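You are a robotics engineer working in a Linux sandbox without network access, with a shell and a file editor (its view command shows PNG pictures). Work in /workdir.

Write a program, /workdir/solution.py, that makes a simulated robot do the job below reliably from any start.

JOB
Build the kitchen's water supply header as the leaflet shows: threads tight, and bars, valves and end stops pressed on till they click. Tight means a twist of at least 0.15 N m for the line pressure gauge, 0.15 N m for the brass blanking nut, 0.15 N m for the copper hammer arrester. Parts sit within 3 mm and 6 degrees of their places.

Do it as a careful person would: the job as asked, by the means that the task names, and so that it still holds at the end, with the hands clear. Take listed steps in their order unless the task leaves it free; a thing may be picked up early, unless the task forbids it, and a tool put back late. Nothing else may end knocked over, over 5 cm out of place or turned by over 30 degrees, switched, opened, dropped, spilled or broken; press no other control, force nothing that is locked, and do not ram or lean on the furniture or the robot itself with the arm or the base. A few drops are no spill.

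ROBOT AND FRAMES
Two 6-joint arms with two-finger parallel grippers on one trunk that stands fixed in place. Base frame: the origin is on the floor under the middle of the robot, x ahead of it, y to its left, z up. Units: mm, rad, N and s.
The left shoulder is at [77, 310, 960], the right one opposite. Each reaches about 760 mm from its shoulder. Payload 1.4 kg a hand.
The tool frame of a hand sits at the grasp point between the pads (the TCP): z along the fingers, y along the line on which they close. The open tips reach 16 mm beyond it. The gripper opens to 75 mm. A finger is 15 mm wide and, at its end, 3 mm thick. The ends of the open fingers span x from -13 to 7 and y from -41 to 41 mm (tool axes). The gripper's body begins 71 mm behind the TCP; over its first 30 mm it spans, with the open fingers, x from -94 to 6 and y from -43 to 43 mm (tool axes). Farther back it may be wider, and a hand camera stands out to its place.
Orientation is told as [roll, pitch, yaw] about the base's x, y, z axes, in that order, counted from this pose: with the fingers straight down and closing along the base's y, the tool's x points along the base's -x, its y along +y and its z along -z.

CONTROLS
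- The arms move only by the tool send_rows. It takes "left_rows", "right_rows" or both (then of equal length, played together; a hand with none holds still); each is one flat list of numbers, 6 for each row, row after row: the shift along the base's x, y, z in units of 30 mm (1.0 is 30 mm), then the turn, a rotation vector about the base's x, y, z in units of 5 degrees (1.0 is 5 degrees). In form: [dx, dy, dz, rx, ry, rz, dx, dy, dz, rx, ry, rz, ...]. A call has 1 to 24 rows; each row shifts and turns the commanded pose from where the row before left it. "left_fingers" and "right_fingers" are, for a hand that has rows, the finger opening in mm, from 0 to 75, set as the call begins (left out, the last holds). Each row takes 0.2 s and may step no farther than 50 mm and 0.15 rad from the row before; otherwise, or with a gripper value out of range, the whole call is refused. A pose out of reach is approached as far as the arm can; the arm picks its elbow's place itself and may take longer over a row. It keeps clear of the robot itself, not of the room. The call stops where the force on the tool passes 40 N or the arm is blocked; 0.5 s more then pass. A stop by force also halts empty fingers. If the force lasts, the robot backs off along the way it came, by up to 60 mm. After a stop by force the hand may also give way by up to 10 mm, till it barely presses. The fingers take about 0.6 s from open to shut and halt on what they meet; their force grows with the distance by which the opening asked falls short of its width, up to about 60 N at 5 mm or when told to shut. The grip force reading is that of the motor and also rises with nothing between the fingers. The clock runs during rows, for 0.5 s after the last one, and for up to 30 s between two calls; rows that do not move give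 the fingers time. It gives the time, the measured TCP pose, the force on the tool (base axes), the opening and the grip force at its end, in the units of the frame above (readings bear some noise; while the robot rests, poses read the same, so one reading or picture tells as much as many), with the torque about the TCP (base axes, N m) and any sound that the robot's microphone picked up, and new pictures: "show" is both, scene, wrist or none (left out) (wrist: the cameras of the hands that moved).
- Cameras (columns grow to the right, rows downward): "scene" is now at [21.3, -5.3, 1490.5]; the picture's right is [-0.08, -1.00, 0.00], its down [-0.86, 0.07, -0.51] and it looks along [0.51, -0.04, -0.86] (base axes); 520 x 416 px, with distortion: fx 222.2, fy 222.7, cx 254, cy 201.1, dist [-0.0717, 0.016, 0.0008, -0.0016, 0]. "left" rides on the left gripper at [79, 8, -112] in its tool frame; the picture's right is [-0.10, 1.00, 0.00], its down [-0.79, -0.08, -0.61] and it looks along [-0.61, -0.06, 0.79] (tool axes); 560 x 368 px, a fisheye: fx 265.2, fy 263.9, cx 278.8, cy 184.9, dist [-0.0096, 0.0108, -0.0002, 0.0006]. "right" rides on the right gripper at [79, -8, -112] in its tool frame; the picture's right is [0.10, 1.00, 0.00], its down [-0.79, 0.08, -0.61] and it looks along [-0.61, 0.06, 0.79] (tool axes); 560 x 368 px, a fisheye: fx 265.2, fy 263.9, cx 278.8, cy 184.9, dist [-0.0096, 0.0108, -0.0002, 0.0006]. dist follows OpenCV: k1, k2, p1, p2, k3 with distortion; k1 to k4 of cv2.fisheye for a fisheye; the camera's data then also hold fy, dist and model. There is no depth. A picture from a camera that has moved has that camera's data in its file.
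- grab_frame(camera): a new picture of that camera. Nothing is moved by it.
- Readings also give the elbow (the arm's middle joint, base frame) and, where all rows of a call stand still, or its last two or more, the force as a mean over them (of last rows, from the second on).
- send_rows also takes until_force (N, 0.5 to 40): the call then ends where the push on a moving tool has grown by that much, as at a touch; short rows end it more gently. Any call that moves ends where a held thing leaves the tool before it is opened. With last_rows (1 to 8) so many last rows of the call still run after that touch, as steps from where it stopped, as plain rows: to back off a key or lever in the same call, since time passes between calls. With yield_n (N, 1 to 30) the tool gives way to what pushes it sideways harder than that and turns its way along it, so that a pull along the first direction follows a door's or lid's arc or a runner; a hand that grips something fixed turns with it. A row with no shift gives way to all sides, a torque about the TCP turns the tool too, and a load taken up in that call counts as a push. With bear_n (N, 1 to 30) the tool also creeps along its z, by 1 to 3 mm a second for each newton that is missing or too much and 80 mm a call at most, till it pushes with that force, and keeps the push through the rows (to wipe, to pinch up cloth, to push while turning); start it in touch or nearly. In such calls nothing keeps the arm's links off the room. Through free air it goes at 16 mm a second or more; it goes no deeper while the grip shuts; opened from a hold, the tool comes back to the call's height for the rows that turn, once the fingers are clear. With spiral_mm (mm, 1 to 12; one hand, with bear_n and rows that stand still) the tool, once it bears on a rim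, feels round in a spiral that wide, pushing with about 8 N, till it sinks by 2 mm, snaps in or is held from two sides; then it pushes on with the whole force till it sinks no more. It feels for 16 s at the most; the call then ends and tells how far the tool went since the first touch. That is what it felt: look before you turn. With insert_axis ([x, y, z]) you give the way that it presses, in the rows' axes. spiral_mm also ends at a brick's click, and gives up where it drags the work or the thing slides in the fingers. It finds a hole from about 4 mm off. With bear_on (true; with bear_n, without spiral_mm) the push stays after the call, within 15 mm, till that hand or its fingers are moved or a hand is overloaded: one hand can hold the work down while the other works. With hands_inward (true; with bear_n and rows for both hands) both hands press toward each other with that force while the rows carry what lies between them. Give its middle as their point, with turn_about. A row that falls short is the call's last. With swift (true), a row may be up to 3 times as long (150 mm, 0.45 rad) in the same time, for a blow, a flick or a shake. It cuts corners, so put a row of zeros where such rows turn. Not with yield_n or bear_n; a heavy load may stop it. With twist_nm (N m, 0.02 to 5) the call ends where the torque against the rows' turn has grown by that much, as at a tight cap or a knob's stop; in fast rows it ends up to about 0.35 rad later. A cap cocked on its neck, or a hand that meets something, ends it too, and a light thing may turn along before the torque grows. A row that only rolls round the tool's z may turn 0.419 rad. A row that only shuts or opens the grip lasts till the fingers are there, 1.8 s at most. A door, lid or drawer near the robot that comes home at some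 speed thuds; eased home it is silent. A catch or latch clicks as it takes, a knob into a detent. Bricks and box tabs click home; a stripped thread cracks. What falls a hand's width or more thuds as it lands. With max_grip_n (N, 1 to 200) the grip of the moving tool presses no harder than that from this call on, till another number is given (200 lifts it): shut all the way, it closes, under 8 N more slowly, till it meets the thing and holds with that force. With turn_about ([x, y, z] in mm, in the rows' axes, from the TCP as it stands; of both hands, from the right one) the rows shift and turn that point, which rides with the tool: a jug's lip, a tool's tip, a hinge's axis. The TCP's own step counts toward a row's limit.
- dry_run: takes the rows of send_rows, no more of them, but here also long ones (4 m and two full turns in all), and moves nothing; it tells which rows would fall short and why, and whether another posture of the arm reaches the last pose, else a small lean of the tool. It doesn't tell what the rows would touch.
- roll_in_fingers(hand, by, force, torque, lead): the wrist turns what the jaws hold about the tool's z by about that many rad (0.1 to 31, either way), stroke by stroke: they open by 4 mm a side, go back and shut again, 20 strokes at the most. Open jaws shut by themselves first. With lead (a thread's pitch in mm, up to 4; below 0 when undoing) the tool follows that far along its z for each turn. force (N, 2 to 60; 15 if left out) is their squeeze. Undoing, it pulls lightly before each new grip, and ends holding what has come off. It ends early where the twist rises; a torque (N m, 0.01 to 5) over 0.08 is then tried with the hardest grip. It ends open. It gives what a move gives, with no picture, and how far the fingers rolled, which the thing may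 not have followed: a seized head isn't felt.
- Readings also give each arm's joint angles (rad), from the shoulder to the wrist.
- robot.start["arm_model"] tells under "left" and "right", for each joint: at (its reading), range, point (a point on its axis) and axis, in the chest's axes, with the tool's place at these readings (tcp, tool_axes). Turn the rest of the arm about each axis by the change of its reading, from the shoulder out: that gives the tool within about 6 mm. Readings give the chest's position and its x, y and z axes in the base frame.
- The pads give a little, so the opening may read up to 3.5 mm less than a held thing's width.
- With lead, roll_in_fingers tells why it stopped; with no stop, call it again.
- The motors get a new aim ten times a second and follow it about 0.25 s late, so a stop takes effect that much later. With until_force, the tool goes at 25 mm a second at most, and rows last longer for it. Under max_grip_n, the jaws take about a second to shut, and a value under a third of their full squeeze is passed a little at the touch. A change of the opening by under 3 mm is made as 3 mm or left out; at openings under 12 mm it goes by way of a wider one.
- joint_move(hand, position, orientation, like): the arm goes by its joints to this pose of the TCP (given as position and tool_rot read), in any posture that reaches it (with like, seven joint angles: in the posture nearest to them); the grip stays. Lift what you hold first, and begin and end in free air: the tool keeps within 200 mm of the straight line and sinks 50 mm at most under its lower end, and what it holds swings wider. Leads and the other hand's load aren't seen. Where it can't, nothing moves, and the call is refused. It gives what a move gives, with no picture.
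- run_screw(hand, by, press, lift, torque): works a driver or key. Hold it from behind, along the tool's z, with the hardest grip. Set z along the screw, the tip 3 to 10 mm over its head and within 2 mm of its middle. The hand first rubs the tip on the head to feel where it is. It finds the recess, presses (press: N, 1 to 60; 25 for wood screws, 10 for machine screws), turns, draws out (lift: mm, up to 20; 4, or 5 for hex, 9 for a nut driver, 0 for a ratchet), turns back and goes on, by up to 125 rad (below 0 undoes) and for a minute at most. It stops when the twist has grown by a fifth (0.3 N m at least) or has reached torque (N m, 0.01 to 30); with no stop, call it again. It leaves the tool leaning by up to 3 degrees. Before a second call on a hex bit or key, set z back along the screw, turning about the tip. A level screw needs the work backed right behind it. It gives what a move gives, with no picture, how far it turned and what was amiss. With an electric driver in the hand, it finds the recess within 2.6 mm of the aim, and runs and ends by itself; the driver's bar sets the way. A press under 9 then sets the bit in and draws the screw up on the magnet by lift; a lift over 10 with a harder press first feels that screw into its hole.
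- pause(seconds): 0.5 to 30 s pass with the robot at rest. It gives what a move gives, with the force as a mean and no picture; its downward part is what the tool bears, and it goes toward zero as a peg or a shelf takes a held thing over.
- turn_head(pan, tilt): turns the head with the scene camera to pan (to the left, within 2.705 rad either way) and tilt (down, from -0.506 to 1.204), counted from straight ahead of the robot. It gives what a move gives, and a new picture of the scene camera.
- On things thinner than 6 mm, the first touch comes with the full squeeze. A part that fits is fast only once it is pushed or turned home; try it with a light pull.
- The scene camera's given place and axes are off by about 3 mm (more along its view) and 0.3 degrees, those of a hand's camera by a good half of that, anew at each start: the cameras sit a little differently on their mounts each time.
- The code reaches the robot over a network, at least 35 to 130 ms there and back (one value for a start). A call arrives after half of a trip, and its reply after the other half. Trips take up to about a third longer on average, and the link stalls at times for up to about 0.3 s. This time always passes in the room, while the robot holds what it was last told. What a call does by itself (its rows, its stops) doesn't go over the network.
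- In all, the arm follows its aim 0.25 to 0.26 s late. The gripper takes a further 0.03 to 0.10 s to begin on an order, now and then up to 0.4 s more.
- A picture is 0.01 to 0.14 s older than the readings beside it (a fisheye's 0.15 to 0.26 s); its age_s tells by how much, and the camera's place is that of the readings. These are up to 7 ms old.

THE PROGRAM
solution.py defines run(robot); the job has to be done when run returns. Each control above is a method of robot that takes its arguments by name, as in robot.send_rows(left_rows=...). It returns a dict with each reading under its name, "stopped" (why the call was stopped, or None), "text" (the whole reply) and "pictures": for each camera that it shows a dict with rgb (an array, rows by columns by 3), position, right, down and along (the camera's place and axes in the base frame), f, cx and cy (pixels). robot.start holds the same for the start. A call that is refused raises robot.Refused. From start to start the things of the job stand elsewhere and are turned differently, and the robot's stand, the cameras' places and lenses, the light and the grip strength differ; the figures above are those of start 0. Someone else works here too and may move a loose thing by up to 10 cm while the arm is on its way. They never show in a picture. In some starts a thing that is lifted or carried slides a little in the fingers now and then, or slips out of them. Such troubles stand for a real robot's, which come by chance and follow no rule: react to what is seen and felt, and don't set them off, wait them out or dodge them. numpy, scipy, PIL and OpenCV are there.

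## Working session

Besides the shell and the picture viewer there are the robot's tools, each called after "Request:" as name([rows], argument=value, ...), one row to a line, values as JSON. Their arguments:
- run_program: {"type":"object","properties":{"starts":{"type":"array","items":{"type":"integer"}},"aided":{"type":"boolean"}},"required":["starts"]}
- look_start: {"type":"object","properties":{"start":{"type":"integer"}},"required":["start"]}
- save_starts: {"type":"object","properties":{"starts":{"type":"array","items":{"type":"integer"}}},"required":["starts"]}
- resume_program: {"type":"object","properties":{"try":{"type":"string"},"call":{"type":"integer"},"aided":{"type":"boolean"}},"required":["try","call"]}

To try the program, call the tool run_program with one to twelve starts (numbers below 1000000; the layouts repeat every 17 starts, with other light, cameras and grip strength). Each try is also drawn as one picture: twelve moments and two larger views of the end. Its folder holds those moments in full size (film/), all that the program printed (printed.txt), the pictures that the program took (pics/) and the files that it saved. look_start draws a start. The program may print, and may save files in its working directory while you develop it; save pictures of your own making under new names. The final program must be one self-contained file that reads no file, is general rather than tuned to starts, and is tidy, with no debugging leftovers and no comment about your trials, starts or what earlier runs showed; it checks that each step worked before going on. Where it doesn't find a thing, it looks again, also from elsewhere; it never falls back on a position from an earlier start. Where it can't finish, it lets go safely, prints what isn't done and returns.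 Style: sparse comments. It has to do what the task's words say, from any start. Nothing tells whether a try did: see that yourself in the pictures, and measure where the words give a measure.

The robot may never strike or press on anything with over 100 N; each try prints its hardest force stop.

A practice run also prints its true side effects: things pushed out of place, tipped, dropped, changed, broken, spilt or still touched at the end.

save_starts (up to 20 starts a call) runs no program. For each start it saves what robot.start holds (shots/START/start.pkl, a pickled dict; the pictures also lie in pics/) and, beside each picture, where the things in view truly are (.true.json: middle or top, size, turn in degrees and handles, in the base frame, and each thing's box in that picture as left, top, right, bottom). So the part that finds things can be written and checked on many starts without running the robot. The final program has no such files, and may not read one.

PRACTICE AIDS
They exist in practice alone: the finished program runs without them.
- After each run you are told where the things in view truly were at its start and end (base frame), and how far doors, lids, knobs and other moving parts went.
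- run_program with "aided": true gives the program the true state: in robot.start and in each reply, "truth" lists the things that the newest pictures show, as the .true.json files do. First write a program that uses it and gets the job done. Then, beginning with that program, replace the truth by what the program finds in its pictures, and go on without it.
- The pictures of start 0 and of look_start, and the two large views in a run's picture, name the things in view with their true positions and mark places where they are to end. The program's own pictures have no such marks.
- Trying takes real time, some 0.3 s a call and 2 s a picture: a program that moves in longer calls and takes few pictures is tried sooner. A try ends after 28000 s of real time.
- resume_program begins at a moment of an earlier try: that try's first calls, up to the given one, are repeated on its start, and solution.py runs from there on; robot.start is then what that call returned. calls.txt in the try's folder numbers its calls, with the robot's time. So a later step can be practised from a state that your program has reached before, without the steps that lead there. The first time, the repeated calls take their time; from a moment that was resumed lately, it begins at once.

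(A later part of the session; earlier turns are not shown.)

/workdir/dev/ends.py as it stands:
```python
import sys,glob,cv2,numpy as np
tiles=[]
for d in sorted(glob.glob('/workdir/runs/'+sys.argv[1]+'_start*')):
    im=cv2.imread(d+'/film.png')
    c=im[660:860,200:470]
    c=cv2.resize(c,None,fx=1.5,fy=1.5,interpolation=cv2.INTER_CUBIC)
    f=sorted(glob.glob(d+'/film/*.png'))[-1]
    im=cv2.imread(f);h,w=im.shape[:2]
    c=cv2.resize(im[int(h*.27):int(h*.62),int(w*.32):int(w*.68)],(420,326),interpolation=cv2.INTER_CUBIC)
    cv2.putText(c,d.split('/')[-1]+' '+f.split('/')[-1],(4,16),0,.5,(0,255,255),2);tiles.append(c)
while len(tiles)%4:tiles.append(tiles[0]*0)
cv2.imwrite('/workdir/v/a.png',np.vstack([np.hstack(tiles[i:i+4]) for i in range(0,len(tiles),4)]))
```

View /workdir/v/a.png

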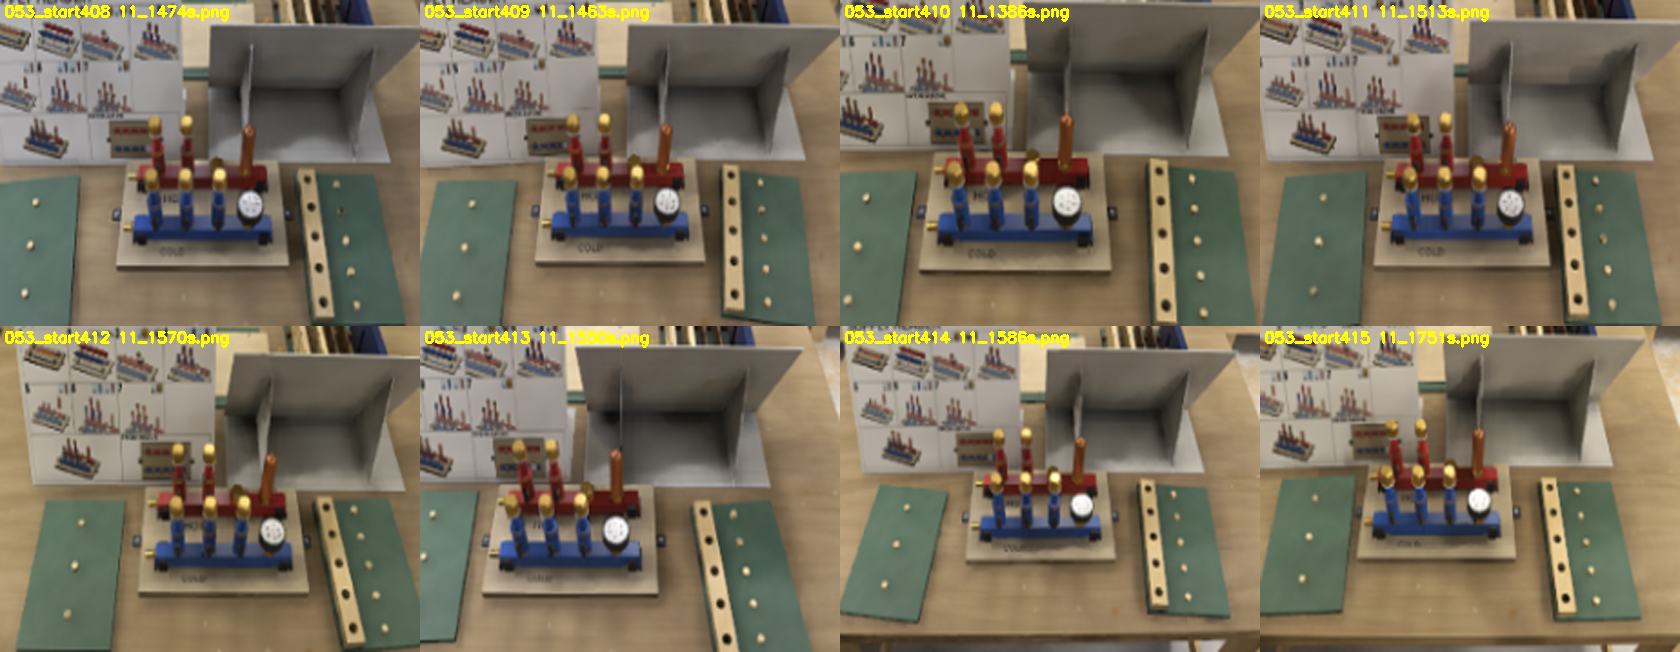

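Request:
run_program(starts=[416,417,418,419,420,421,422,423])

```text
start 416: the program ran to its end; ended at 1545 s after 949 calls; force stops 0; side effects: none; picture: runs/054_start416/film.png
truly, at the start (base frame, mm): red test pipe middle [407.0, -194.0, 787.0], turned -86.0 degrees; red test pipe middle [575.0, -181.0, 787.0], turned -86.0 degrees; blue test pipe middle [463.0, -190.0, 787.0], turned -86.0 degrees; blue test pipe middle [631.0, -177.0, 787.0], turned -86.0 degrees; blue test pipe middle [519.0, -185.0, 787.0], turned -86.0 degrees; red header bar middle [529.0, 425.0, 773.0], turned 0.0 degrees; red push-fit valve middle [413.0, -266.0, 779.0], turned 4.0 degrees; brass end stop middle [418.0, 283.0, 763.0], turned -90.0 degrees; red push-fit valve middle [580.0, -253.0, 779.0], turned 4.0 degrees; brass end stop middle [586.0, 283.0, 763.0], turned -90.0 degrees; blue header bar middle [529.0, -323.0, 773.0], turned 4.0 degrees; blue push-fit valve middle [469.0, -261.0, 779.0], turned 4.0 degrees; brass end stop middle [474.0, 283.0, 763.0], turned -90.0 degrees; blue push-fit valve middle [636.0, -249.0, 779.0], turned 4.0 degrees; brass end stop middle [642.0, 283.0, 763.0], turned -90.0 degrees; blue push-fit valve middle [524.0, -257.0, 779.0], turned 4.0 degrees
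truly, at the end (base frame, mm): red test pipe middle [638.0, 80.0, 868.0], turned -42.0 degrees; red test pipe middle [638.0, 140.0, 868.0], turned -50.0 degrees; blue test pipe middle [538.0, 80.0, 868.0], turned -61.0 degrees; blue test pipe middle [538.0, 140.0, 868.0], turned -76.0 degrees; blue test pipe middle [538.0, 20.0, 868.0], turned -29.0 degrees; red header bar middle [638.0, 61.0, 789.0], turned -90.0 degrees; red push-fit valve middle [632.0, 80.0, 823.0], turned -89.0 degrees; brass end stop middle [538.0, 20.0, 900.0], turned -58.0 degrees; red push-fit valve middle [632.0, 140.0, 823.0], turned -90.0 degrees; brass end stop middle [638.0, 80.0, 900.0], turned -147.0 degrees; blue header bar middle [538.0, 61.0, 789.0], turned -90.0 degrees; blue push-fit valve middle [532.0, 80.0, 823.0], turned -90.0 degrees; brass end stop middle [538.0, 80.0, 900.0], turned 179.0 degrees; blue push-fit valve middle [532.0, 140.0, 823.0], turned -90.0 degrees; brass end stop middle [538.0, 140.0, 900.0], turned -136.0 degrees; blue push-fit valve middle [532.0, 20.0, 823.0], turned -91.0 degrees
the nut is tight at 0.62 N m
the gauge is tight at 1.53 N m
the arrester is tight at 0.76 N m
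The header is built.

start 417: the program ran to its end; ended at 1582 s after 1012 calls; force stops 0; side effects: none; picture: runs/054_start417/film.png
truly, at the start (base frame, mm): red test pipe middle [410.0, -193.0, 787.0], turned -95.0 degrees; red test pipe middle [577.0, -208.0, 787.0], turned -95.0 degrees; blue test pipe middle [466.0, -198.0, 787.0], turned -95.0 degrees; blue test pipe middle [633.0, -213.0, 787.0], turned -95.0 degrees; blue test pipe middle [521.0, -203.0, 787.0], turned -95.0 degrees; red header bar middle [522.0, 412.0, 773.0], turned -2.0 degrees; red push-fit valve middle [403.0, -264.0, 779.0], turned -5.0 degrees; brass end stop middle [407.0, 274.0, 763.0], turned -92.0 degrees; red push-fit valve middle [570.0, -280.0, 779.0], turned -5.0 degrees; brass end stop middle [575.0, 269.0, 763.0], turned -92.0 degrees; blue header bar middle [508.0, -340.0, 773.0], turned -5.0 degrees; blue push-fit valve middle [459.0, -270.0, 779.0], turned -5.0 degrees; brass end stop middle [463.0, 272.0, 763.0], turned -92.0 degrees; blue push-fit valve middle [626.0, -285.0, 779.0], turned -5.0 degrees; brass end stop middle [687.0, 263.0, 752.0], turned 94.0 degrees; blue push-fit valve middle [515.0, -275.0, 779.0], turned -5.0 degrees
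truly, at the end (base frame, mm): red test pipe middle [638.0, 80.0, 868.0], turned -59.0 degrees; red test pipe middle [638.0, 140.0, 868.0], turned -61.0 degrees; blue test pipe middle [538.0, 80.0, 868.0], turned -134.0 degrees; blue test pipe middle [538.0, 139.0, 868.0], turned -79.0 degrees; blue test pipe middle [538.0, 20.0, 868.0], turned -110.0 degrees; red header bar middle [638.0, 61.0, 789.0], turned -90.0 degrees; red push-fit valve middle [632.0, 80.0, 823.0], turned -90.0 degrees; brass end stop middle [538.0, 20.0, 900.0], turned -49.0 degrees; red push-fit valve middle [632.0, 140.0, 823.0], turned -90.0 degrees; brass end stop middle [638.0, 80.0, 900.0], turned -85.0 degrees; blue header bar middle [538.0, 61.0, 789.0], turned -90.0 degrees; blue push-fit valve middle [532.0, 20.0, 823.0], turned -91.0 degrees; brass end stop middle [538.0, 80.0, 900.0], turned -49.0 degrees; blue push-fit valve middle [532.0, 140.0, 823.0], turned -90.0 degrees; brass end stop middle [538.0, 139.0, 900.0], turned 103.0 degrees; blue push-fit valve middle [532.0, 80.0, 823.0], turned -90.0 degrees
the nut is tight at 0.56 N m
the gauge is tight at 1.30 N m
the arrester is tight at 0.38 N m
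The header is built.

start 418: the program ran to its end; ended at 1430 s after 887 calls; force stops 0; side effects: none; picture: runs/054_start418/film.png
truly, at the start (base frame, mm): red test pipe middle [370.0, -233.0, 787.0], turned -90.0 degrees; red test pipe middle [538.0, -233.0, 787.0], turned -90.0 degrees; blue test pipe middle [426.0, -233.0, 787.0], turned -90.0 degrees; blue test pipe middle [594.0, -233.0, 787.0], turned -90.0 degrees; blue test pipe middle [482.0, -233.0, 787.0], turned -90.0 degrees; red header bar middle [495.0, 431.0, 773.0], turned -7.0 degrees; red push-fit valve middle [370.0, -305.0, 779.0], turned 0.0 degrees; brass end stop middle [366.0, 304.0, 763.0], turned -97.0 degrees; red push-fit valve middle [538.0, -305.0, 779.0], turned 0.0 degrees; brass end stop middle [533.0, 283.0, 763.0], turned -97.0 degrees; blue header bar middle [481.0, -371.0, 773.0], turned 0.0 degrees; blue push-fit valve middle [426.0, -305.0, 779.0], turned 0.0 degrees; brass end stop middle [422.0, 297.0, 763.0], turned -97.0 degrees; blue push-fit valve middle [594.0, -305.0, 779.0], turned 0.0 degrees; brass end stop middle [589.0, 276.0, 763.0], turned -97.0 degrees; blue push-fit valve middle [482.0, -305.0, 779.0], turned 0.0 degrees
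truly, at the end (base frame, mm): red test pipe middle [588.0, 79.0, 868.0], turned -50.0 degrees; red test pipe middle [588.0, 140.0, 868.0], turned -153.0 degrees; blue test pipe middle [489.0, 20.0, 868.0], turned -131.0 degrees; blue test pipe middle [488.0, 80.0, 868.0], turned -69.0 degrees; blue test pipe middle [488.0, 140.0, 868.0], turned -9.0 degrees; red header bar middle [588.0, 61.0, 789.0], turned -90.0 degrees; red push-fit valve middle [582.0, 80.0, 823.0], turned -90.0 degrees; brass end stop middle [489.0, 19.0, 900.0], turned 161.0 degrees; red push-fit valve middle [582.0, 140.0, 823.0], turned -90.0 degrees; brass end stop middle [588.0, 79.0, 900.0], turned -169.0 degrees; blue header bar middle [488.0, 61.0, 789.0], turned -90.0 degrees; blue push-fit valve middle [482.0, 80.0, 823.0], turned -90.0 degrees; brass end stop middle [488.0, 80.0, 900.0], turned 172.0 degrees; blue push-fit valve middle [482.0, 140.0, 823.0], turned -90.0 degrees; brass end stop middle [488.0, 140.0, 900.0], turned -129.0 degrees; blue push-fit valve middle [482.0, 20.0, 823.0], turned -90.0 degrees
the nut is tight at 0.53 N m
the gauge is tight at 1.22 N m
the arrester is tight at 0.75 N m
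The header is built.

start 419: the program ran to its end; ended at 1610 s after 1018 calls; force stops 0; side effects: none; picture: runs/054_start419/film.png
truly, at the start (base frame, mm): red test pipe middle [399.0, -231.0, 787.0], turned -92.0 degrees; red test pipe middle [567.0, -236.0, 787.0], turned -92.0 degrees; blue test pipe middle [455.0, -232.0, 787.0], turned -92.0 degrees; blue test pipe middle [623.0, -237.0, 787.0], turned -92.0 degrees; blue test pipe middle [511.0, -234.0, 787.0], turned -92.0 degrees; red header bar middle [513.0, 422.0, 773.0], turned 0.0 degrees; red push-fit valve middle [397.0, -303.0, 779.0], turned -2.0 degrees; brass end stop middle [402.0, 280.0, 763.0], turned -90.0 degrees; red push-fit valve middle [565.0, -308.0, 779.0], turned -2.0 degrees; brass end stop middle [570.0, 280.0, 763.0], turned -90.0 degrees; blue header bar middle [506.0, -372.0, 773.0], turned -2.0 degrees; blue push-fit valve middle [453.0, -304.0, 779.0], turned -2.0 degrees; brass end stop middle [458.0, 280.0, 763.0], turned -90.0 degrees; blue push-fit valve middle [621.0, -309.0, 779.0], turned -2.0 degrees; brass end stop middle [626.0, 280.0, 763.0], turned -90.0 degrees; blue push-fit valve middle [509.0, -306.0, 779.0], turned -2.0 degrees
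truly, at the end (base frame, mm): red test pipe middle [639.0, 80.0, 868.0], turned -61.0 degrees; red test pipe middle [638.0, 140.0, 868.0], turned -76.0 degrees; blue test pipe middle [538.0, 19.0, 868.0], turned -5.0 degrees; blue test pipe middle [538.0, 80.0, 868.0], turned -65.0 degrees; blue test pipe middle [538.0, 140.0, 868.0], turned -124.0 degrees; red header bar middle [638.0, 61.0, 789.0], turned -90.0 degrees; red push-fit valve middle [632.0, 80.0, 823.0], turned -90.0 degrees; brass end stop middle [538.0, 19.0, 900.0], turned 145.0 degrees; red push-fit valve middle [632.0, 140.0, 823.0], turned -92.0 degrees; brass end stop middle [639.0, 80.0, 900.0], turned -121.0 degrees; blue header bar middle [538.0, 61.0, 789.0], turned -90.0 degrees; blue push-fit valve middle [532.0, 80.0, 823.0], turned -90.0 degrees; brass end stop middle [538.0, 80.0, 900.0], turned -65.0 degrees; blue push-fit valve middle [532.0, 140.0, 823.0], turned -90.0 degrees; brass end stop middle [538.0, 140.0, 900.0], turned -108.0 degrees; blue push-fit valve middle [532.0, 20.0, 823.0], turned -90.0 degrees
the nut is tight at 0.69 N m
the gauge is tight at 0.55 N m
the arrester is tight at 0.49 N m
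the stop isn't where it was
The header is built.

start 420: the program ran to its end; ended at 1652 s after 1004 calls; force stops 0; side effects: none; picture: runs/054_start420/film.png
truly, at the start (base frame, mm): red test pipe middle [401.0, -225.0, 787.0], turned -87.0 degrees; red test pipe middle [569.0, -217.0, 787.0], turned -87.0 degrees; blue test pipe middle [457.0, -222.0, 787.0], turned -87.0 degrees; blue test pipe middle [624.0, -214.0, 787.0], turned -87.0 degrees; blue test pipe middle [513.0, -219.0, 787.0], turned -87.0 degrees; red header bar middle [514.0, 393.0, 773.0], turned 1.0 degrees; red push-fit valve middle [367.0, -293.0, 754.0], turned 177.0 degrees; brass end stop middle [407.0, 249.0, 763.0], turned -89.0 degrees; red push-fit valve middle [572.0, -288.0, 779.0], turned 3.0 degrees; brass end stop middle [575.0, 253.0, 763.0], turned -89.0 degrees; blue header bar middle [519.0, -357.0, 773.0], turned 3.0 degrees; blue push-fit valve middle [460.0, -294.0, 779.0], turned 3.0 degrees; brass end stop middle [463.0, 250.0, 763.0], turned -89.0 degrees; blue push-fit valve middle [647.0, -278.0, 763.0], turned -1.0 degrees; brass end stop middle [631.0, 254.0, 763.0], turned -89.0 degrees; blue push-fit valve middle [516.0, -291.0, 779.0], turned 3.0 degrees
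truly, at the end (base frame, mm): red test pipe middle [638.0, 30.0, 868.0], turned -55.0 degrees; red test pipe middle [639.0, 90.0, 868.0], turned -140.0 degrees; blue test pipe middle [538.0, 30.0, 868.0], turned -139.0 degrees; blue test pipe middle [538.0, 90.0, 868.0], turned -76.0 degrees; blue test pipe middle [538.0, -30.0, 868.0], turned -90.0 degrees; red header bar middle [638.0, 11.0, 789.0], turned -90.0 degrees; red push-fit valve middle [632.0, 90.0, 823.0], turned -90.0 degrees; brass end stop middle [638.0, 30.0, 900.0], turned -140.0 degrees; red push-fit valve middle [632.0, 30.0, 823.0], turned -90.0 degrees; brass end stop middle [639.0, 90.0, 900.0], turned -117.0 degrees; blue header bar middle [538.0, 11.0, 789.0], turned -90.0 degrees; blue push-fit valve middle [532.0, 30.0, 823.0], turned -90.0 degrees; brass end stop middle [538.0, 90.0, 900.0], turned -47.0 degrees; blue push-fit valve middle [532.0, 90.0, 823.0], turned -90.0 degrees; brass end stop middle [537.0, 30.0, 900.0], turned -79.0 degrees; blue push-fit valve middle [532.0, -30.0, 823.0], turned -90.0 degrees
the nut is tight at 0.48 N m
the gauge is tight at 0.39 N m
the red valve sits badly in the fingers
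the red valve hasn't clicked
the arrester is tight at 0.65 N m
The header is built.

start 421: the program ran to its end; ended at 1432 s after 915 calls; force stops 0; side effects: none; picture: runs/054_start421/film.png
truly, at the start (base frame, mm): red test pipe middle [369.0, -191.0, 787.0], turned -89.0 degrees; red test pipe middle [537.0, -189.0, 787.0], turned -89.0 degrees; blue test pipe middle [425.0, -190.0, 787.0], turned -89.0 degrees; blue test pipe middle [593.0, -188.0, 787.0], turned -89.0 degrees; blue test pipe middle [481.0, -190.0, 787.0], turned -89.0 degrees; red header bar middle [483.0, 411.0, 773.0], turned 6.0 degrees; red push-fit valve middle [369.0, -263.0, 779.0], turned 1.0 degrees; brass end stop middle [386.0, 259.0, 763.0], turned -84.0 degrees; red push-fit valve middle [537.0, -261.0, 779.0], turned 1.0 degrees; brass end stop middle [554.0, 275.0, 763.0], turned -84.0 degrees; blue header bar middle [481.0, -328.0, 773.0], turned 1.0 degrees; blue push-fit valve middle [425.0, -262.0, 779.0], turned 1.0 degrees; brass end stop middle [442.0, 264.0, 763.0], turned -84.0 degrees; blue push-fit valve middle [593.0, -260.0, 779.0], turned 1.0 degrees; brass end stop middle [609.0, 280.0, 763.0], turned -84.0 degrees; blue push-fit valve middle [481.0, -262.0, 779.0], turned 1.0 degrees
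truly, at the end (base frame, mm): red test pipe middle [589.0, 80.0, 868.0], turned -59.0 degrees; red test pipe middle [589.0, 140.0, 868.0], turned -144.0 degrees; blue test pipe middle [488.0, 80.0, 868.0], turned -10.0 degrees; blue test pipe middle [488.0, 140.0, 868.0], turned -61.0 degrees; blue test pipe middle [488.0, 20.0, 868.0], turned -104.0 degrees; red header bar middle [588.0, 61.0, 789.0], turned -90.0 degrees; red push-fit valve middle [582.0, 140.0, 823.0], turned -90.0 degrees; brass end stop middle [488.0, 20.0, 900.0], turned -46.0 degrees; red push-fit valve middle [582.0, 80.0, 823.0], turned -90.0 degrees; brass end stop middle [589.0, 80.0, 900.0], turned -59.0 degrees; blue header bar middle [488.0, 61.0, 789.0], turned -90.0 degrees; blue push-fit valve middle [482.0, 80.0, 823.0], turned -90.0 degrees; brass end stop middle [488.0, 80.0, 900.0], turned -46.0 degrees; blue push-fit valve middle [482.0, 140.0, 823.0], turned -91.0 degrees; brass end stop middle [488.0, 139.0, 900.0], turned -88.0 degrees; blue push-fit valve middle [482.0, 20.0, 823.0], turned -90.0 degrees
the nut is tight at 0.22 N m
the gauge is tight at 0.91 N m
the arrester is tight at 0.36 N m
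The header is built.

start 422: the program ran to its end; ended at 1949 s after 1121 calls; force stops 0; side effects: none; picture: runs/054_start422/film.png
truly, at the start (base frame, mm): red test pipe middle [412.0, -184.0, 787.0], turned -88.0 degrees; red test pipe middle [580.0, -179.0, 787.0], turned -88.0 degrees; blue test pipe middle [468.0, -183.0, 787.0], turned -88.0 degrees; blue test pipe middle [636.0, -177.0, 787.0], turned -88.0 degrees; blue test pipe middle [524.0, -181.0, 787.0], turned -88.0 degrees; red header bar middle [546.0, 444.0, 773.0], turned -2.0 degrees; red push-fit valve middle [369.0, -259.0, 755.0], turned -165.0 degrees; brass end stop middle [377.0, 310.0, 752.0], turned 84.0 degrees; red push-fit valve middle [582.0, -251.0, 779.0], turned 2.0 degrees; brass end stop middle [599.0, 300.0, 763.0], turned -92.0 degrees; blue header bar middle [528.0, -319.0, 773.0], turned 2.0 degrees; blue push-fit valve middle [470.0, -255.0, 779.0], turned 2.0 degrees; brass end stop middle [487.0, 304.0, 763.0], turned -92.0 degrees; blue push-fit valve middle [638.0, -249.0, 779.0], turned 2.0 degrees; brass end stop middle [655.0, 298.0, 763.0], turned -92.0 degrees; blue push-fit valve middle [526.0, -253.0, 779.0], turned 2.0 degrees
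truly, at the end (base frame, mm): red test pipe middle [638.0, 80.0, 868.0], turned -61.0 degrees; red test pipe middle [638.0, 140.0, 868.0], turned -77.0 degrees; blue test pipe middle [538.0, 80.0, 868.0], turned -8.0 degrees; blue test pipe middle [538.0, 140.0, 868.0], turned -78.0 degrees; blue test pipe middle [538.0, 20.0, 868.0], turned -42.0 degrees; red header bar middle [638.0, 61.0, 789.0], turned -90.0 degrees; red push-fit valve middle [632.0, 140.0, 823.0], turned -90.0 degrees; brass end stop middle [538.0, 20.0, 900.0], turned -33.0 degrees; red push-fit valve middle [632.0, 80.0, 823.0], turned -90.0 degrees; brass end stop middle [638.0, 80.0, 900.0], turned -92.0 degrees; blue header bar middle [538.0, 61.0, 789.0], turned -90.0 degrees; blue push-fit valve middle [532.0, 20.0, 823.0], turned -90.0 degrees; brass end stop middle [638.0, 140.0, 900.0], turned -47.0 degrees; blue push-fit valve middle [532.0, 140.0, 823.0], turned -90.0 degrees; brass end stop middle [696.0, 251.0, 752.0], turned 9.0 degrees; blue push-fit valve middle [532.0, 80.0, 823.0], turned -90.0 degrees
stopped in row 1 (right hand): the held thing left the tool; the commanded pose is now the measured one
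the blue bar isn't in the fingers
the nut is tight at 0.37 N m
the gauge is tight at 0.77 N m
the red valve hasn't clicked
the red valve has to be taken another way
the arrester is tight at 0.45 N m
stopped in row 7 (left hand): the held thing left the tool; the commanded pose is now the measured one
the stop isn't in the fingers
stopped in row 5 (left hand): the held thing left the tool; the commanded pose is now the measured one
the stop isn't in the fingers
the stop can't be taken where it was seen
the stop can't be taken where it was seen
the stop can't be taken where it was seen
the stop at port 1 of the blue bar won't go on
Not done: the stop at port 1 of the blue bar

start 423: the program ran to its end; ended at 1544 s after 956 calls; force stops 0; side effects: none; picture: runs/054_start423/film.png
truly, at the start (base frame, mm): red test pipe middle [428.0, -218.0, 787.0], turned -94.0 degrees; red test pipe middle [596.0, -229.0, 787.0], turned -94.0 degrees; blue test pipe middle [484.0, -222.0, 787.0], turned -94.0 degrees; blue test pipe middle [652.0, -232.0, 787.0], turned -94.0 degrees; blue test pipe middle [540.0, -225.0, 787.0], turned -94.0 degrees; red header bar middle [542.0, 437.0, 773.0], turned -3.0 degrees; red push-fit valve middle [424.0, -290.0, 779.0], turned -4.0 degrees; brass end stop middle [424.0, 300.0, 763.0], turned -93.0 degrees; red push-fit valve middle [591.0, -300.0, 779.0], turned -4.0 degrees; brass end stop middle [592.0, 293.0, 763.0], turned -93.0 degrees; blue header bar middle [531.0, -363.0, 773.0], turned -4.0 degrees; blue push-fit valve middle [479.0, -294.0, 779.0], turned -4.0 degrees; brass end stop middle [480.0, 298.0, 763.0], turned -93.0 degrees; blue push-fit valve middle [647.0, -304.0, 779.0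], turned -4.0 degrees; brass end stop middle [648.0, 290.0, 763.0], turned -93.0 degrees; blue push-fit valve middle [535.0, -297.0, 779.0], turned -4.0 degrees
truly, at the end (base frame, mm): red test pipe middle [638.0, 80.0, 868.0], turned -60.0 degrees; red test pipe middle [639.0, 140.0, 868.0], turned 14.0 degrees; blue test pipe middle [539.0, 80.0, 868.0], turned -7.0 degrees; blue test pipe middle [539.0, 140.0, 868.0], turned -92.0 degrees; blue test pipe middle [538.0, 20.0, 868.0], turned -100.0 degrees; red header bar middle [638.0, 61.0, 789.0], turned -90.0 degrees; red push-fit valve middle [632.0, 80.0, 823.0], turned -90.0 degrees; brass end stop middle [538.0, 20.0, 900.0], turned 170.0 degrees; red push-fit valve middle [632.0, 140.0, 823.0], turned -90.0 degrees; brass end stop middle [638.0, 80.0, 900.0], turned -89.0 degrees; blue header bar middle [538.0, 61.0, 789.0], turned -90.0 degrees; blue push-fit valve middle [532.0, 20.0, 823.0], turned -90.0 degrees; brass end stop middle [539.0, 80.0, 900.0], turned 164.0 degrees; blue push-fit valve middle [532.0, 140.0, 823.0], turned -90.0 degrees; brass end stop middle [538.0, 139.0, 900.0], turned -122.0 degrees; blue push-fit valve middle [532.0, 80.0, 823.0], turned -90.0 degrees
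the nut is tight at 0.22 N m
the gauge is tight at 1.76 N m
the arrester is tight at 0.60 N m
The header is built.
```

```bash
cd /workdir && python3 dev/ends.py 054 && ls runs/054_start422 && ls runs/054_start422/pics | wc -l && tail -n 90 runs/054_start422/calls.txt | cut -c1-200
```

```text
calls.txt
film
film.png
pics
printed.txt
solution.py
408
1032 1777.5 s send_rows
1033 1777.7 s grab_frame
1034 1779.3 s send_rows
1035 1781.3 s send_rows
1036 1781.5 s grab_frame
1037 1782.7 s send_rows
1038 1784.3 s send_rows
1039 1784.5 s grab_frame
1040 1786.3 s send_rows
1041 1788.4 s send_rows
1042 1788.5 s grab_frame
1043 1790.6 s send_rows
1044 1792.0 s send_rows
1045 1793.5 s send_rows
1046 1795.0 s send_rows
1047 1796.4 s send_rows
1048 1798.3 s send_rows
1049 1799.3 s send_rows
1050 1801.2 s send_rows
1051 1801.4 s grab_frame
1052 1804.6 s send_rows
1053 1804.7 s grab_frame
1054 1806.7 s send_rows
1055 1807.8 s send_rows
1056 1808.8 s send_rows
1057 1813.4 s send_rows
1058 1813.6 s grab_frame
1059 1815.5 s send_rows
1060 1816.3 s send_rows
1061 1818.4 s send_rows
1062 1818.5 s grab_frame
1063 1820.7 s send_rows
1064 1822.1 s send_rows
1065 1823.5 s send_rows
1066 1825.0 s send_rows
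1067 1826.6 s send_rows
1068 1828.5 s send_rows
1069 1829.5 s send_rows
1070 1831.2 s send_rows
1071 1831.4 s grab_frame
1072 1834.9 s send_rows
1073 1835.1 s grab_frame
1074 1837.1 s send_rows
1075 1838.3 s send_rows
1076 1839.4 s send_rows
1077 1841.5 s send_rows
1078 1842.3 s send_rows
1079 1843.4 s send_rows
1080 1844.8 s send_rows
1081 1846.6 s send_rows
1082 1846.8 s grab_frame
1083 1849.6 s send_rows
1084 1849.8 s grab_frame
1085 1853.2 s send_rows
1086 1853.3 s grab_frame
1087 1856.2 s send_rows
1088 1856.4 s grab_frame
1089 1870.5 s send_rows
1090 1870.7 s grab_frame
1091 1872.7 s send_rows
1092 1873.7 s send_rows
1093 1875.0 s send_rows
1094 1880.8 s send_rows
1095 1882.8 s send_rows
1096 1882.9 s grab_frame
1097 1884.7 s send_rows
1098 1885.5 s send_rows
1099 1887.6 s send_rows
1100 1887.7 s grab_frame
1101 1889.8 s send_rows
1102 1891.3 s send_rows
1103 1892.8 s send_rows
1104 1894.2 s send_rows
1105 1895.3 s send_rows
1106 1897.4 s send_rows
1107 1897.6 s grab_frame
1108 1907.4 s send_rows
1109 1908.2 s send_rows
1110 1909.4 s turn_head
1111 1913.2 s send_rows
1112 1913.3 s grab_frame
1113 1916.2 s send_rows
1114 1916.3 s grab_frame
1115 1928.9 s send_rows
1116 1930.0 s turn_head
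1117 1934.0 s send_rows
1118 1934.2 s grab_frame
1119 1937.0 s send_rows
1120 1937.2 s grab_frame
1121 1949.4 s send_rows
```

View /workdir/v/a.png

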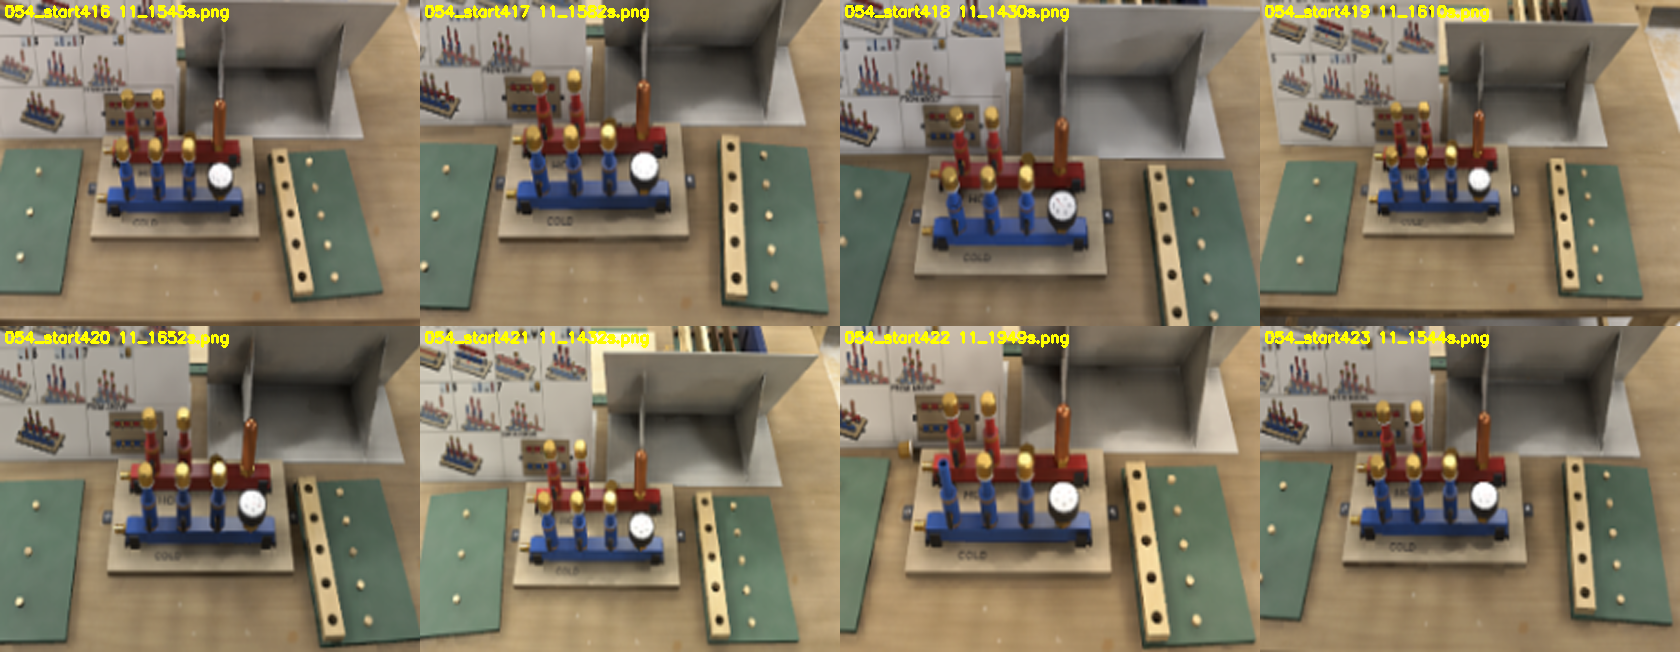

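View /workdir/runs/054_start422/film.png

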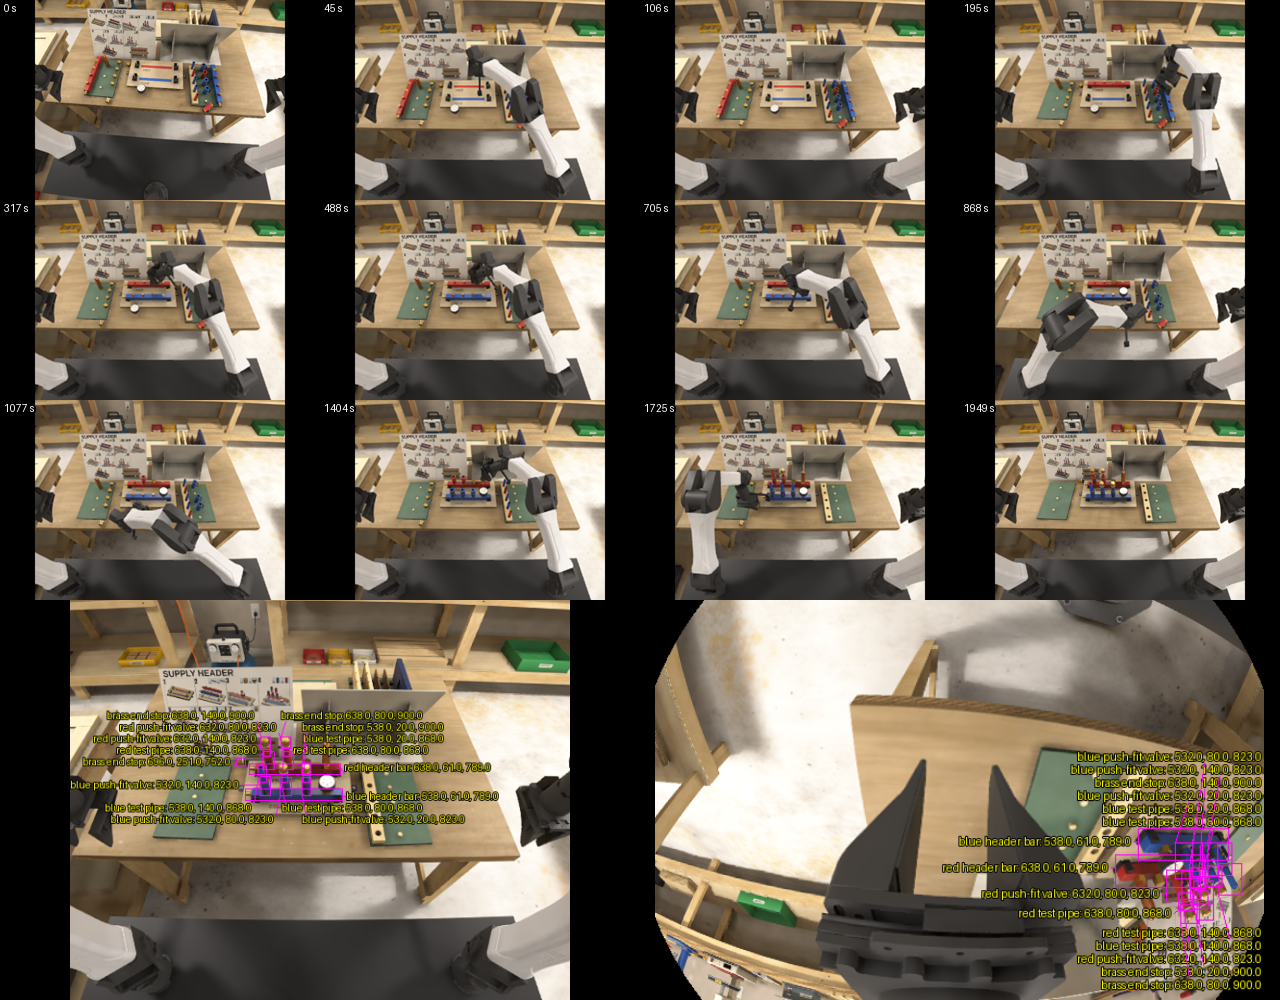

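```bash
cd /workdir && wc -l src/* && ls runs/054_start422/pics | tail -n 70 | grep png | tr '\n' ' ' && cat dev/sh.py && cat src/h_job.py
```

```text
   208 src/a_base.py
   235 src/b_shapes.py
   354 src/c_world.py
   342 src/d_arm.py
   195 src/e_plan.py
   428 src/f_work.py
   323 src/g_find.py
   188 src/h_job.py
  2273 total
770_left.png 772_left.png 779_left.png 784_left.png 786_left.png 792_right.png 812_right.png 830_right.png 847_right.png 853_right.png 869_right.png 885_right.png 896_right.png 901_right.png 907_left.png 914_left.png 918_left.png 921_left.png 926_left.png 932_left.png 935_left.png 942_left.png 945_left.png 951_left.png 954_right.png 960_right.png 966_right.png 972_right.png 974_right.png 980_right.png 984_right.png 987_right.png 990_right.png 996_right.png 998_right.png import sys,cv2
from sheet import sheet
# usage: sh.py cols scale x0,y0,x1,y1 files...
cols=int(sys.argv[1]);s=float(sys.argv[2]);c=[int(x) for x in sys.argv[3].split(',')]
ims=[cv2.imread(f)[c[1]:c[3],c[0]:c[2]] for f in sys.argv[4:]]
sheet(ims,'/workdir/v/a.png',cols,s,[f.split('/')[-1][:-4] for f in sys.argv[4:]])
# ---------------------------------------------------------------- the job

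OUTLETS = (("red", 1), ("red", 0), ("blue", 1), ("blue", 2), ("blue", 0))
STEPS = ([("bar", "red", None), ("bar", "blue", None), ("nut", "red", 2), ("gauge", "blue", 3)]
         + [("valve", *outlet) for outlet in OUTLETS] + [("arrester", "red", 3)]
         + [(kind, *outlet) for kind in ("pipe", "stop") for outlet in OUTLETS])
ATTEMPTS = 10
DOUBTS_ON_MATE = dict(bar=spread([0.8, 0.8, 1], 0.4), valve=spread([0.4, 0.4, 1], [0.7, 0.7, 3]),
                      pipe=spread([0.3, 0.3, 0.4], [0.6, 0.6, 5]), stop=spread([2, 2, 0.7], [2, 2, 5]))


def part_for(step):
    kind, row, _ = step
    return kind, row if kind in ("bar", "valve", "pipe") else ""


def describe(step):
    kind, row, port = step
    return f"the {row} bar" if port is None else f"the {kind} at port {port + 1} of the {row} bar"


class Job(Finder):
    def __init__(self, robot):
        super().__init__(robot)
        self.parts, self.fitted = [], {}

    def take_stock(self):
        shots = self.survey()
        self.parts = [t for t in self.world.things if t.kind not in FLATS]
        missing = [part_for(step) for step in STEPS]
        for thing in self.parts:
            missing.remove((thing.kind, thing.colour))
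        # Parts with colours of their own come first, so that their brass isn't taken for the nut or a stop.
        for part in sorted(missing, key=lambda part: ("bar", "arrester", "gauge", "valve", "pipe", "nut", "stop").index(part[0])):
            self.parts.append(new_thing(*part))
            try:
                self.find(self.parts[-1], shots)
            except Trouble as trouble:
                self.recover(trouble)
        self.settle()

    def mate(self, step):
        kind, row, port = step
        if kind == "bar":
            return self.board
        return self.fitted[dict(pipe=("valve", row, port), stop=("pipe", row, port)).get(kind, ("bar", row, None))]

    def seat(self, step):
        kind, row, port = step
        if kind == "bar":
            return self.board.T @ upright([ROW if row == "red" else -ROW, 0, 8.4], -np.pi / 2)
        if kind in SEAT_OVER_VALVE:
            return upright(apply(self.fitted["valve", row, port].T, EZ * SEAT_OVER_VALVE[kind]))
        return self.mate(step).T @ upright([PORTS[port], 0, 27.8], -np.pi / 2)

    def in_place(self, thing, seat):
        off, turn = offsets(thing, seat), rotvec((inverse(seat) @ thing.T)[:3, :3])
        self.trace("check", thing, off, turn / DEG)
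        if thing.kind == "pipe":
            return mated(thing, seat) and off[0, 2] < 3
        return (norm(off[:, :2], axis=1).max() < 2.7 and off[:, 2].max() < (2.8 if thing in self.clicked else 1.8)
                and angle_between(thing.T[:3, 2], EZ) < 5.5 * DEG and (thing.kind == "stop" or abs(turn[2]) < 5 * DEG))

    def choose(self, step):
        """The loose part for this step that is the easiest to bring."""
        loose = [t for t in self.parts if (t.kind, t.colour) == part_for(step) and t not in self.fitted.values()]
        known = [t for t in loose if t in self.world.things]
        handy = [t for t in known if stands(t.T)] or known or loose[:1]
        return handy[0] if len(handy) == 1 else min(handy, key=lambda t: self.plan(t, self.seat(step)).cost)

    def fetch(self, thing, step):
        """Takes a part in a grip that suits its seat. Gives the arm, and the place as it is known at any time."""
        for toll in (2, 3, 4, 6, 8, 12, 16, 24):
            leg = self.plan(thing, self.seat(step), toll)
            self.trace("leg", thing, leg)
            if leg.cost > 70:
                self.rake(thing)
            if leg.cost == np.inf:
                break
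            if leg.start[:3, 2] @ thing.T[:3, 2] < 0:
                self.swap_ends(thing)
            end, seat = leg.end, self.seat(step)
            self.take(leg.arm, thing, leg.grasp)
            if thing.kind == "valve" and not leg.final and not lies(end):
                end = end @ spin_between(inverse(thing.frame.value), leg.grasp)
            if leg.final:
                return leg.arm, lambda: self.seat(step) @ inverse(seat) @ end
            self.set_down(leg.arm, end)
        thing.frame = None
        raise Lost(thing, "can't be taken where it was seen")

    def push_on(self, thing, step):
        started = mated(thing, self.seat(step))
        if not started:
            self.clicked.discard(thing)
        arm, place = self.fetch(thing, step)
        if not started:
            self.lower(arm, place, self.mate(step))
        self.press(arm, place)
        self.attach(thing, self.mate(step), place(), DOUBTS_ON_MATE[thing.kind])
        doubts = [spread(0.1, 0.1), spread([2, 2, 5], 1 if thing.kind in ("bar", "pipe") else 4)]
        if not self.look(arm, {thing: doubts, **self.leaning(self.mate(step), place())}):
            raise Lost(thing, "didn't stay on")
        if not self.in_place(thing, self.seat(step)):
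            raise Trouble(f"the {thing.name} isn't home")
        if thing.kind == "pipe":
            self.attach(thing, self.mate(step), place(), DOUBTS_ON_MATE["pipe"])
        if thing.kind != "pipe" and thing not in self.clicked:
            # A valve looks alike at both ends, but the wrong one slides home without a click.
            if thing.kind == "valve":
                self.swap_ends(thing)
                self.unknown_ends.discard(thing)
            raise Trouble(f"the {thing.name} hasn't clicked")

    def screw_on(self, thing, step):
        if not mated(thing, self.seat(step)):
            arm, place = self.fetch(thing, step)
            self.lower(arm, place, self.mate(step))
            self.catch_thread(arm, place)
        self.screw(thing, lambda: self.seat(step))

    def empty_hand(self, arm):
        if arm.load:
            arm.set_fingers(0)
            self.check_grip(arm)
            self.put_away(arm)
        elif arm.shut:
            self.let_go(arm)

    def let_go(self, arm):
        if arm.load:
            self.rehome(arm.load, None, spread(2, 3))
        arm.set_fingers(arm.gap + 10)
        self.withdraw(arm, arm.T)

    def recover(self, trouble, tries=3):
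        """Gets both hands empty and clear."""
        print(trouble)
        if isinstance(trouble, Lost) and trouble.thing in self.world.things:
            self.world.things.remove(trouble.thing)
        try:
            for arm in self.arms:
                if tries:
                    self.empty_hand(arm)
                elif arm.shut:
                    self.let_go(arm)
        except Trouble as further:
            if tries:
                self.recover(further, tries - 1)

    def mount(self, step):
        thing, vain_searches = self.choose(step), 0
        for _ in range(ATTEMPTS):
            try:
                if thing not in self.world.things:
                    self.find(thing, seat=self.seat(step))
                    if self.plan(thing, self.seat(step)).cost > 40:
                        thing = self.choose(step)
                (self.screw_on if thing.kind in THREADED else self.push_on)(thing, step)
                self.fitted[step] = thing
                return
            except Trouble as trouble:
                self.recover(trouble)
            vain_searches += not thing.frame
            if vain_searches == 3:
                break
        raise Trouble(f"{describe(step)} won't go on")

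    def stand_back(self):
        for arm in self.arms:
            try:
                self.go_home(arm)
            except Trouble as trouble:
                print(trouble)


def run(robot):
    job = Job(robot)
    try:
        job.take_stock()
        for step in STEPS:
            job.mount(step)
    except Exception as trouble:
        job.recover(trouble)
    if job.world.things:
        job.stand_back()
    left = [describe(step) for step in STEPS if step not in job.fitted]
    print("Not done: " + ", ".join(left) if left else "The header is built.")
```

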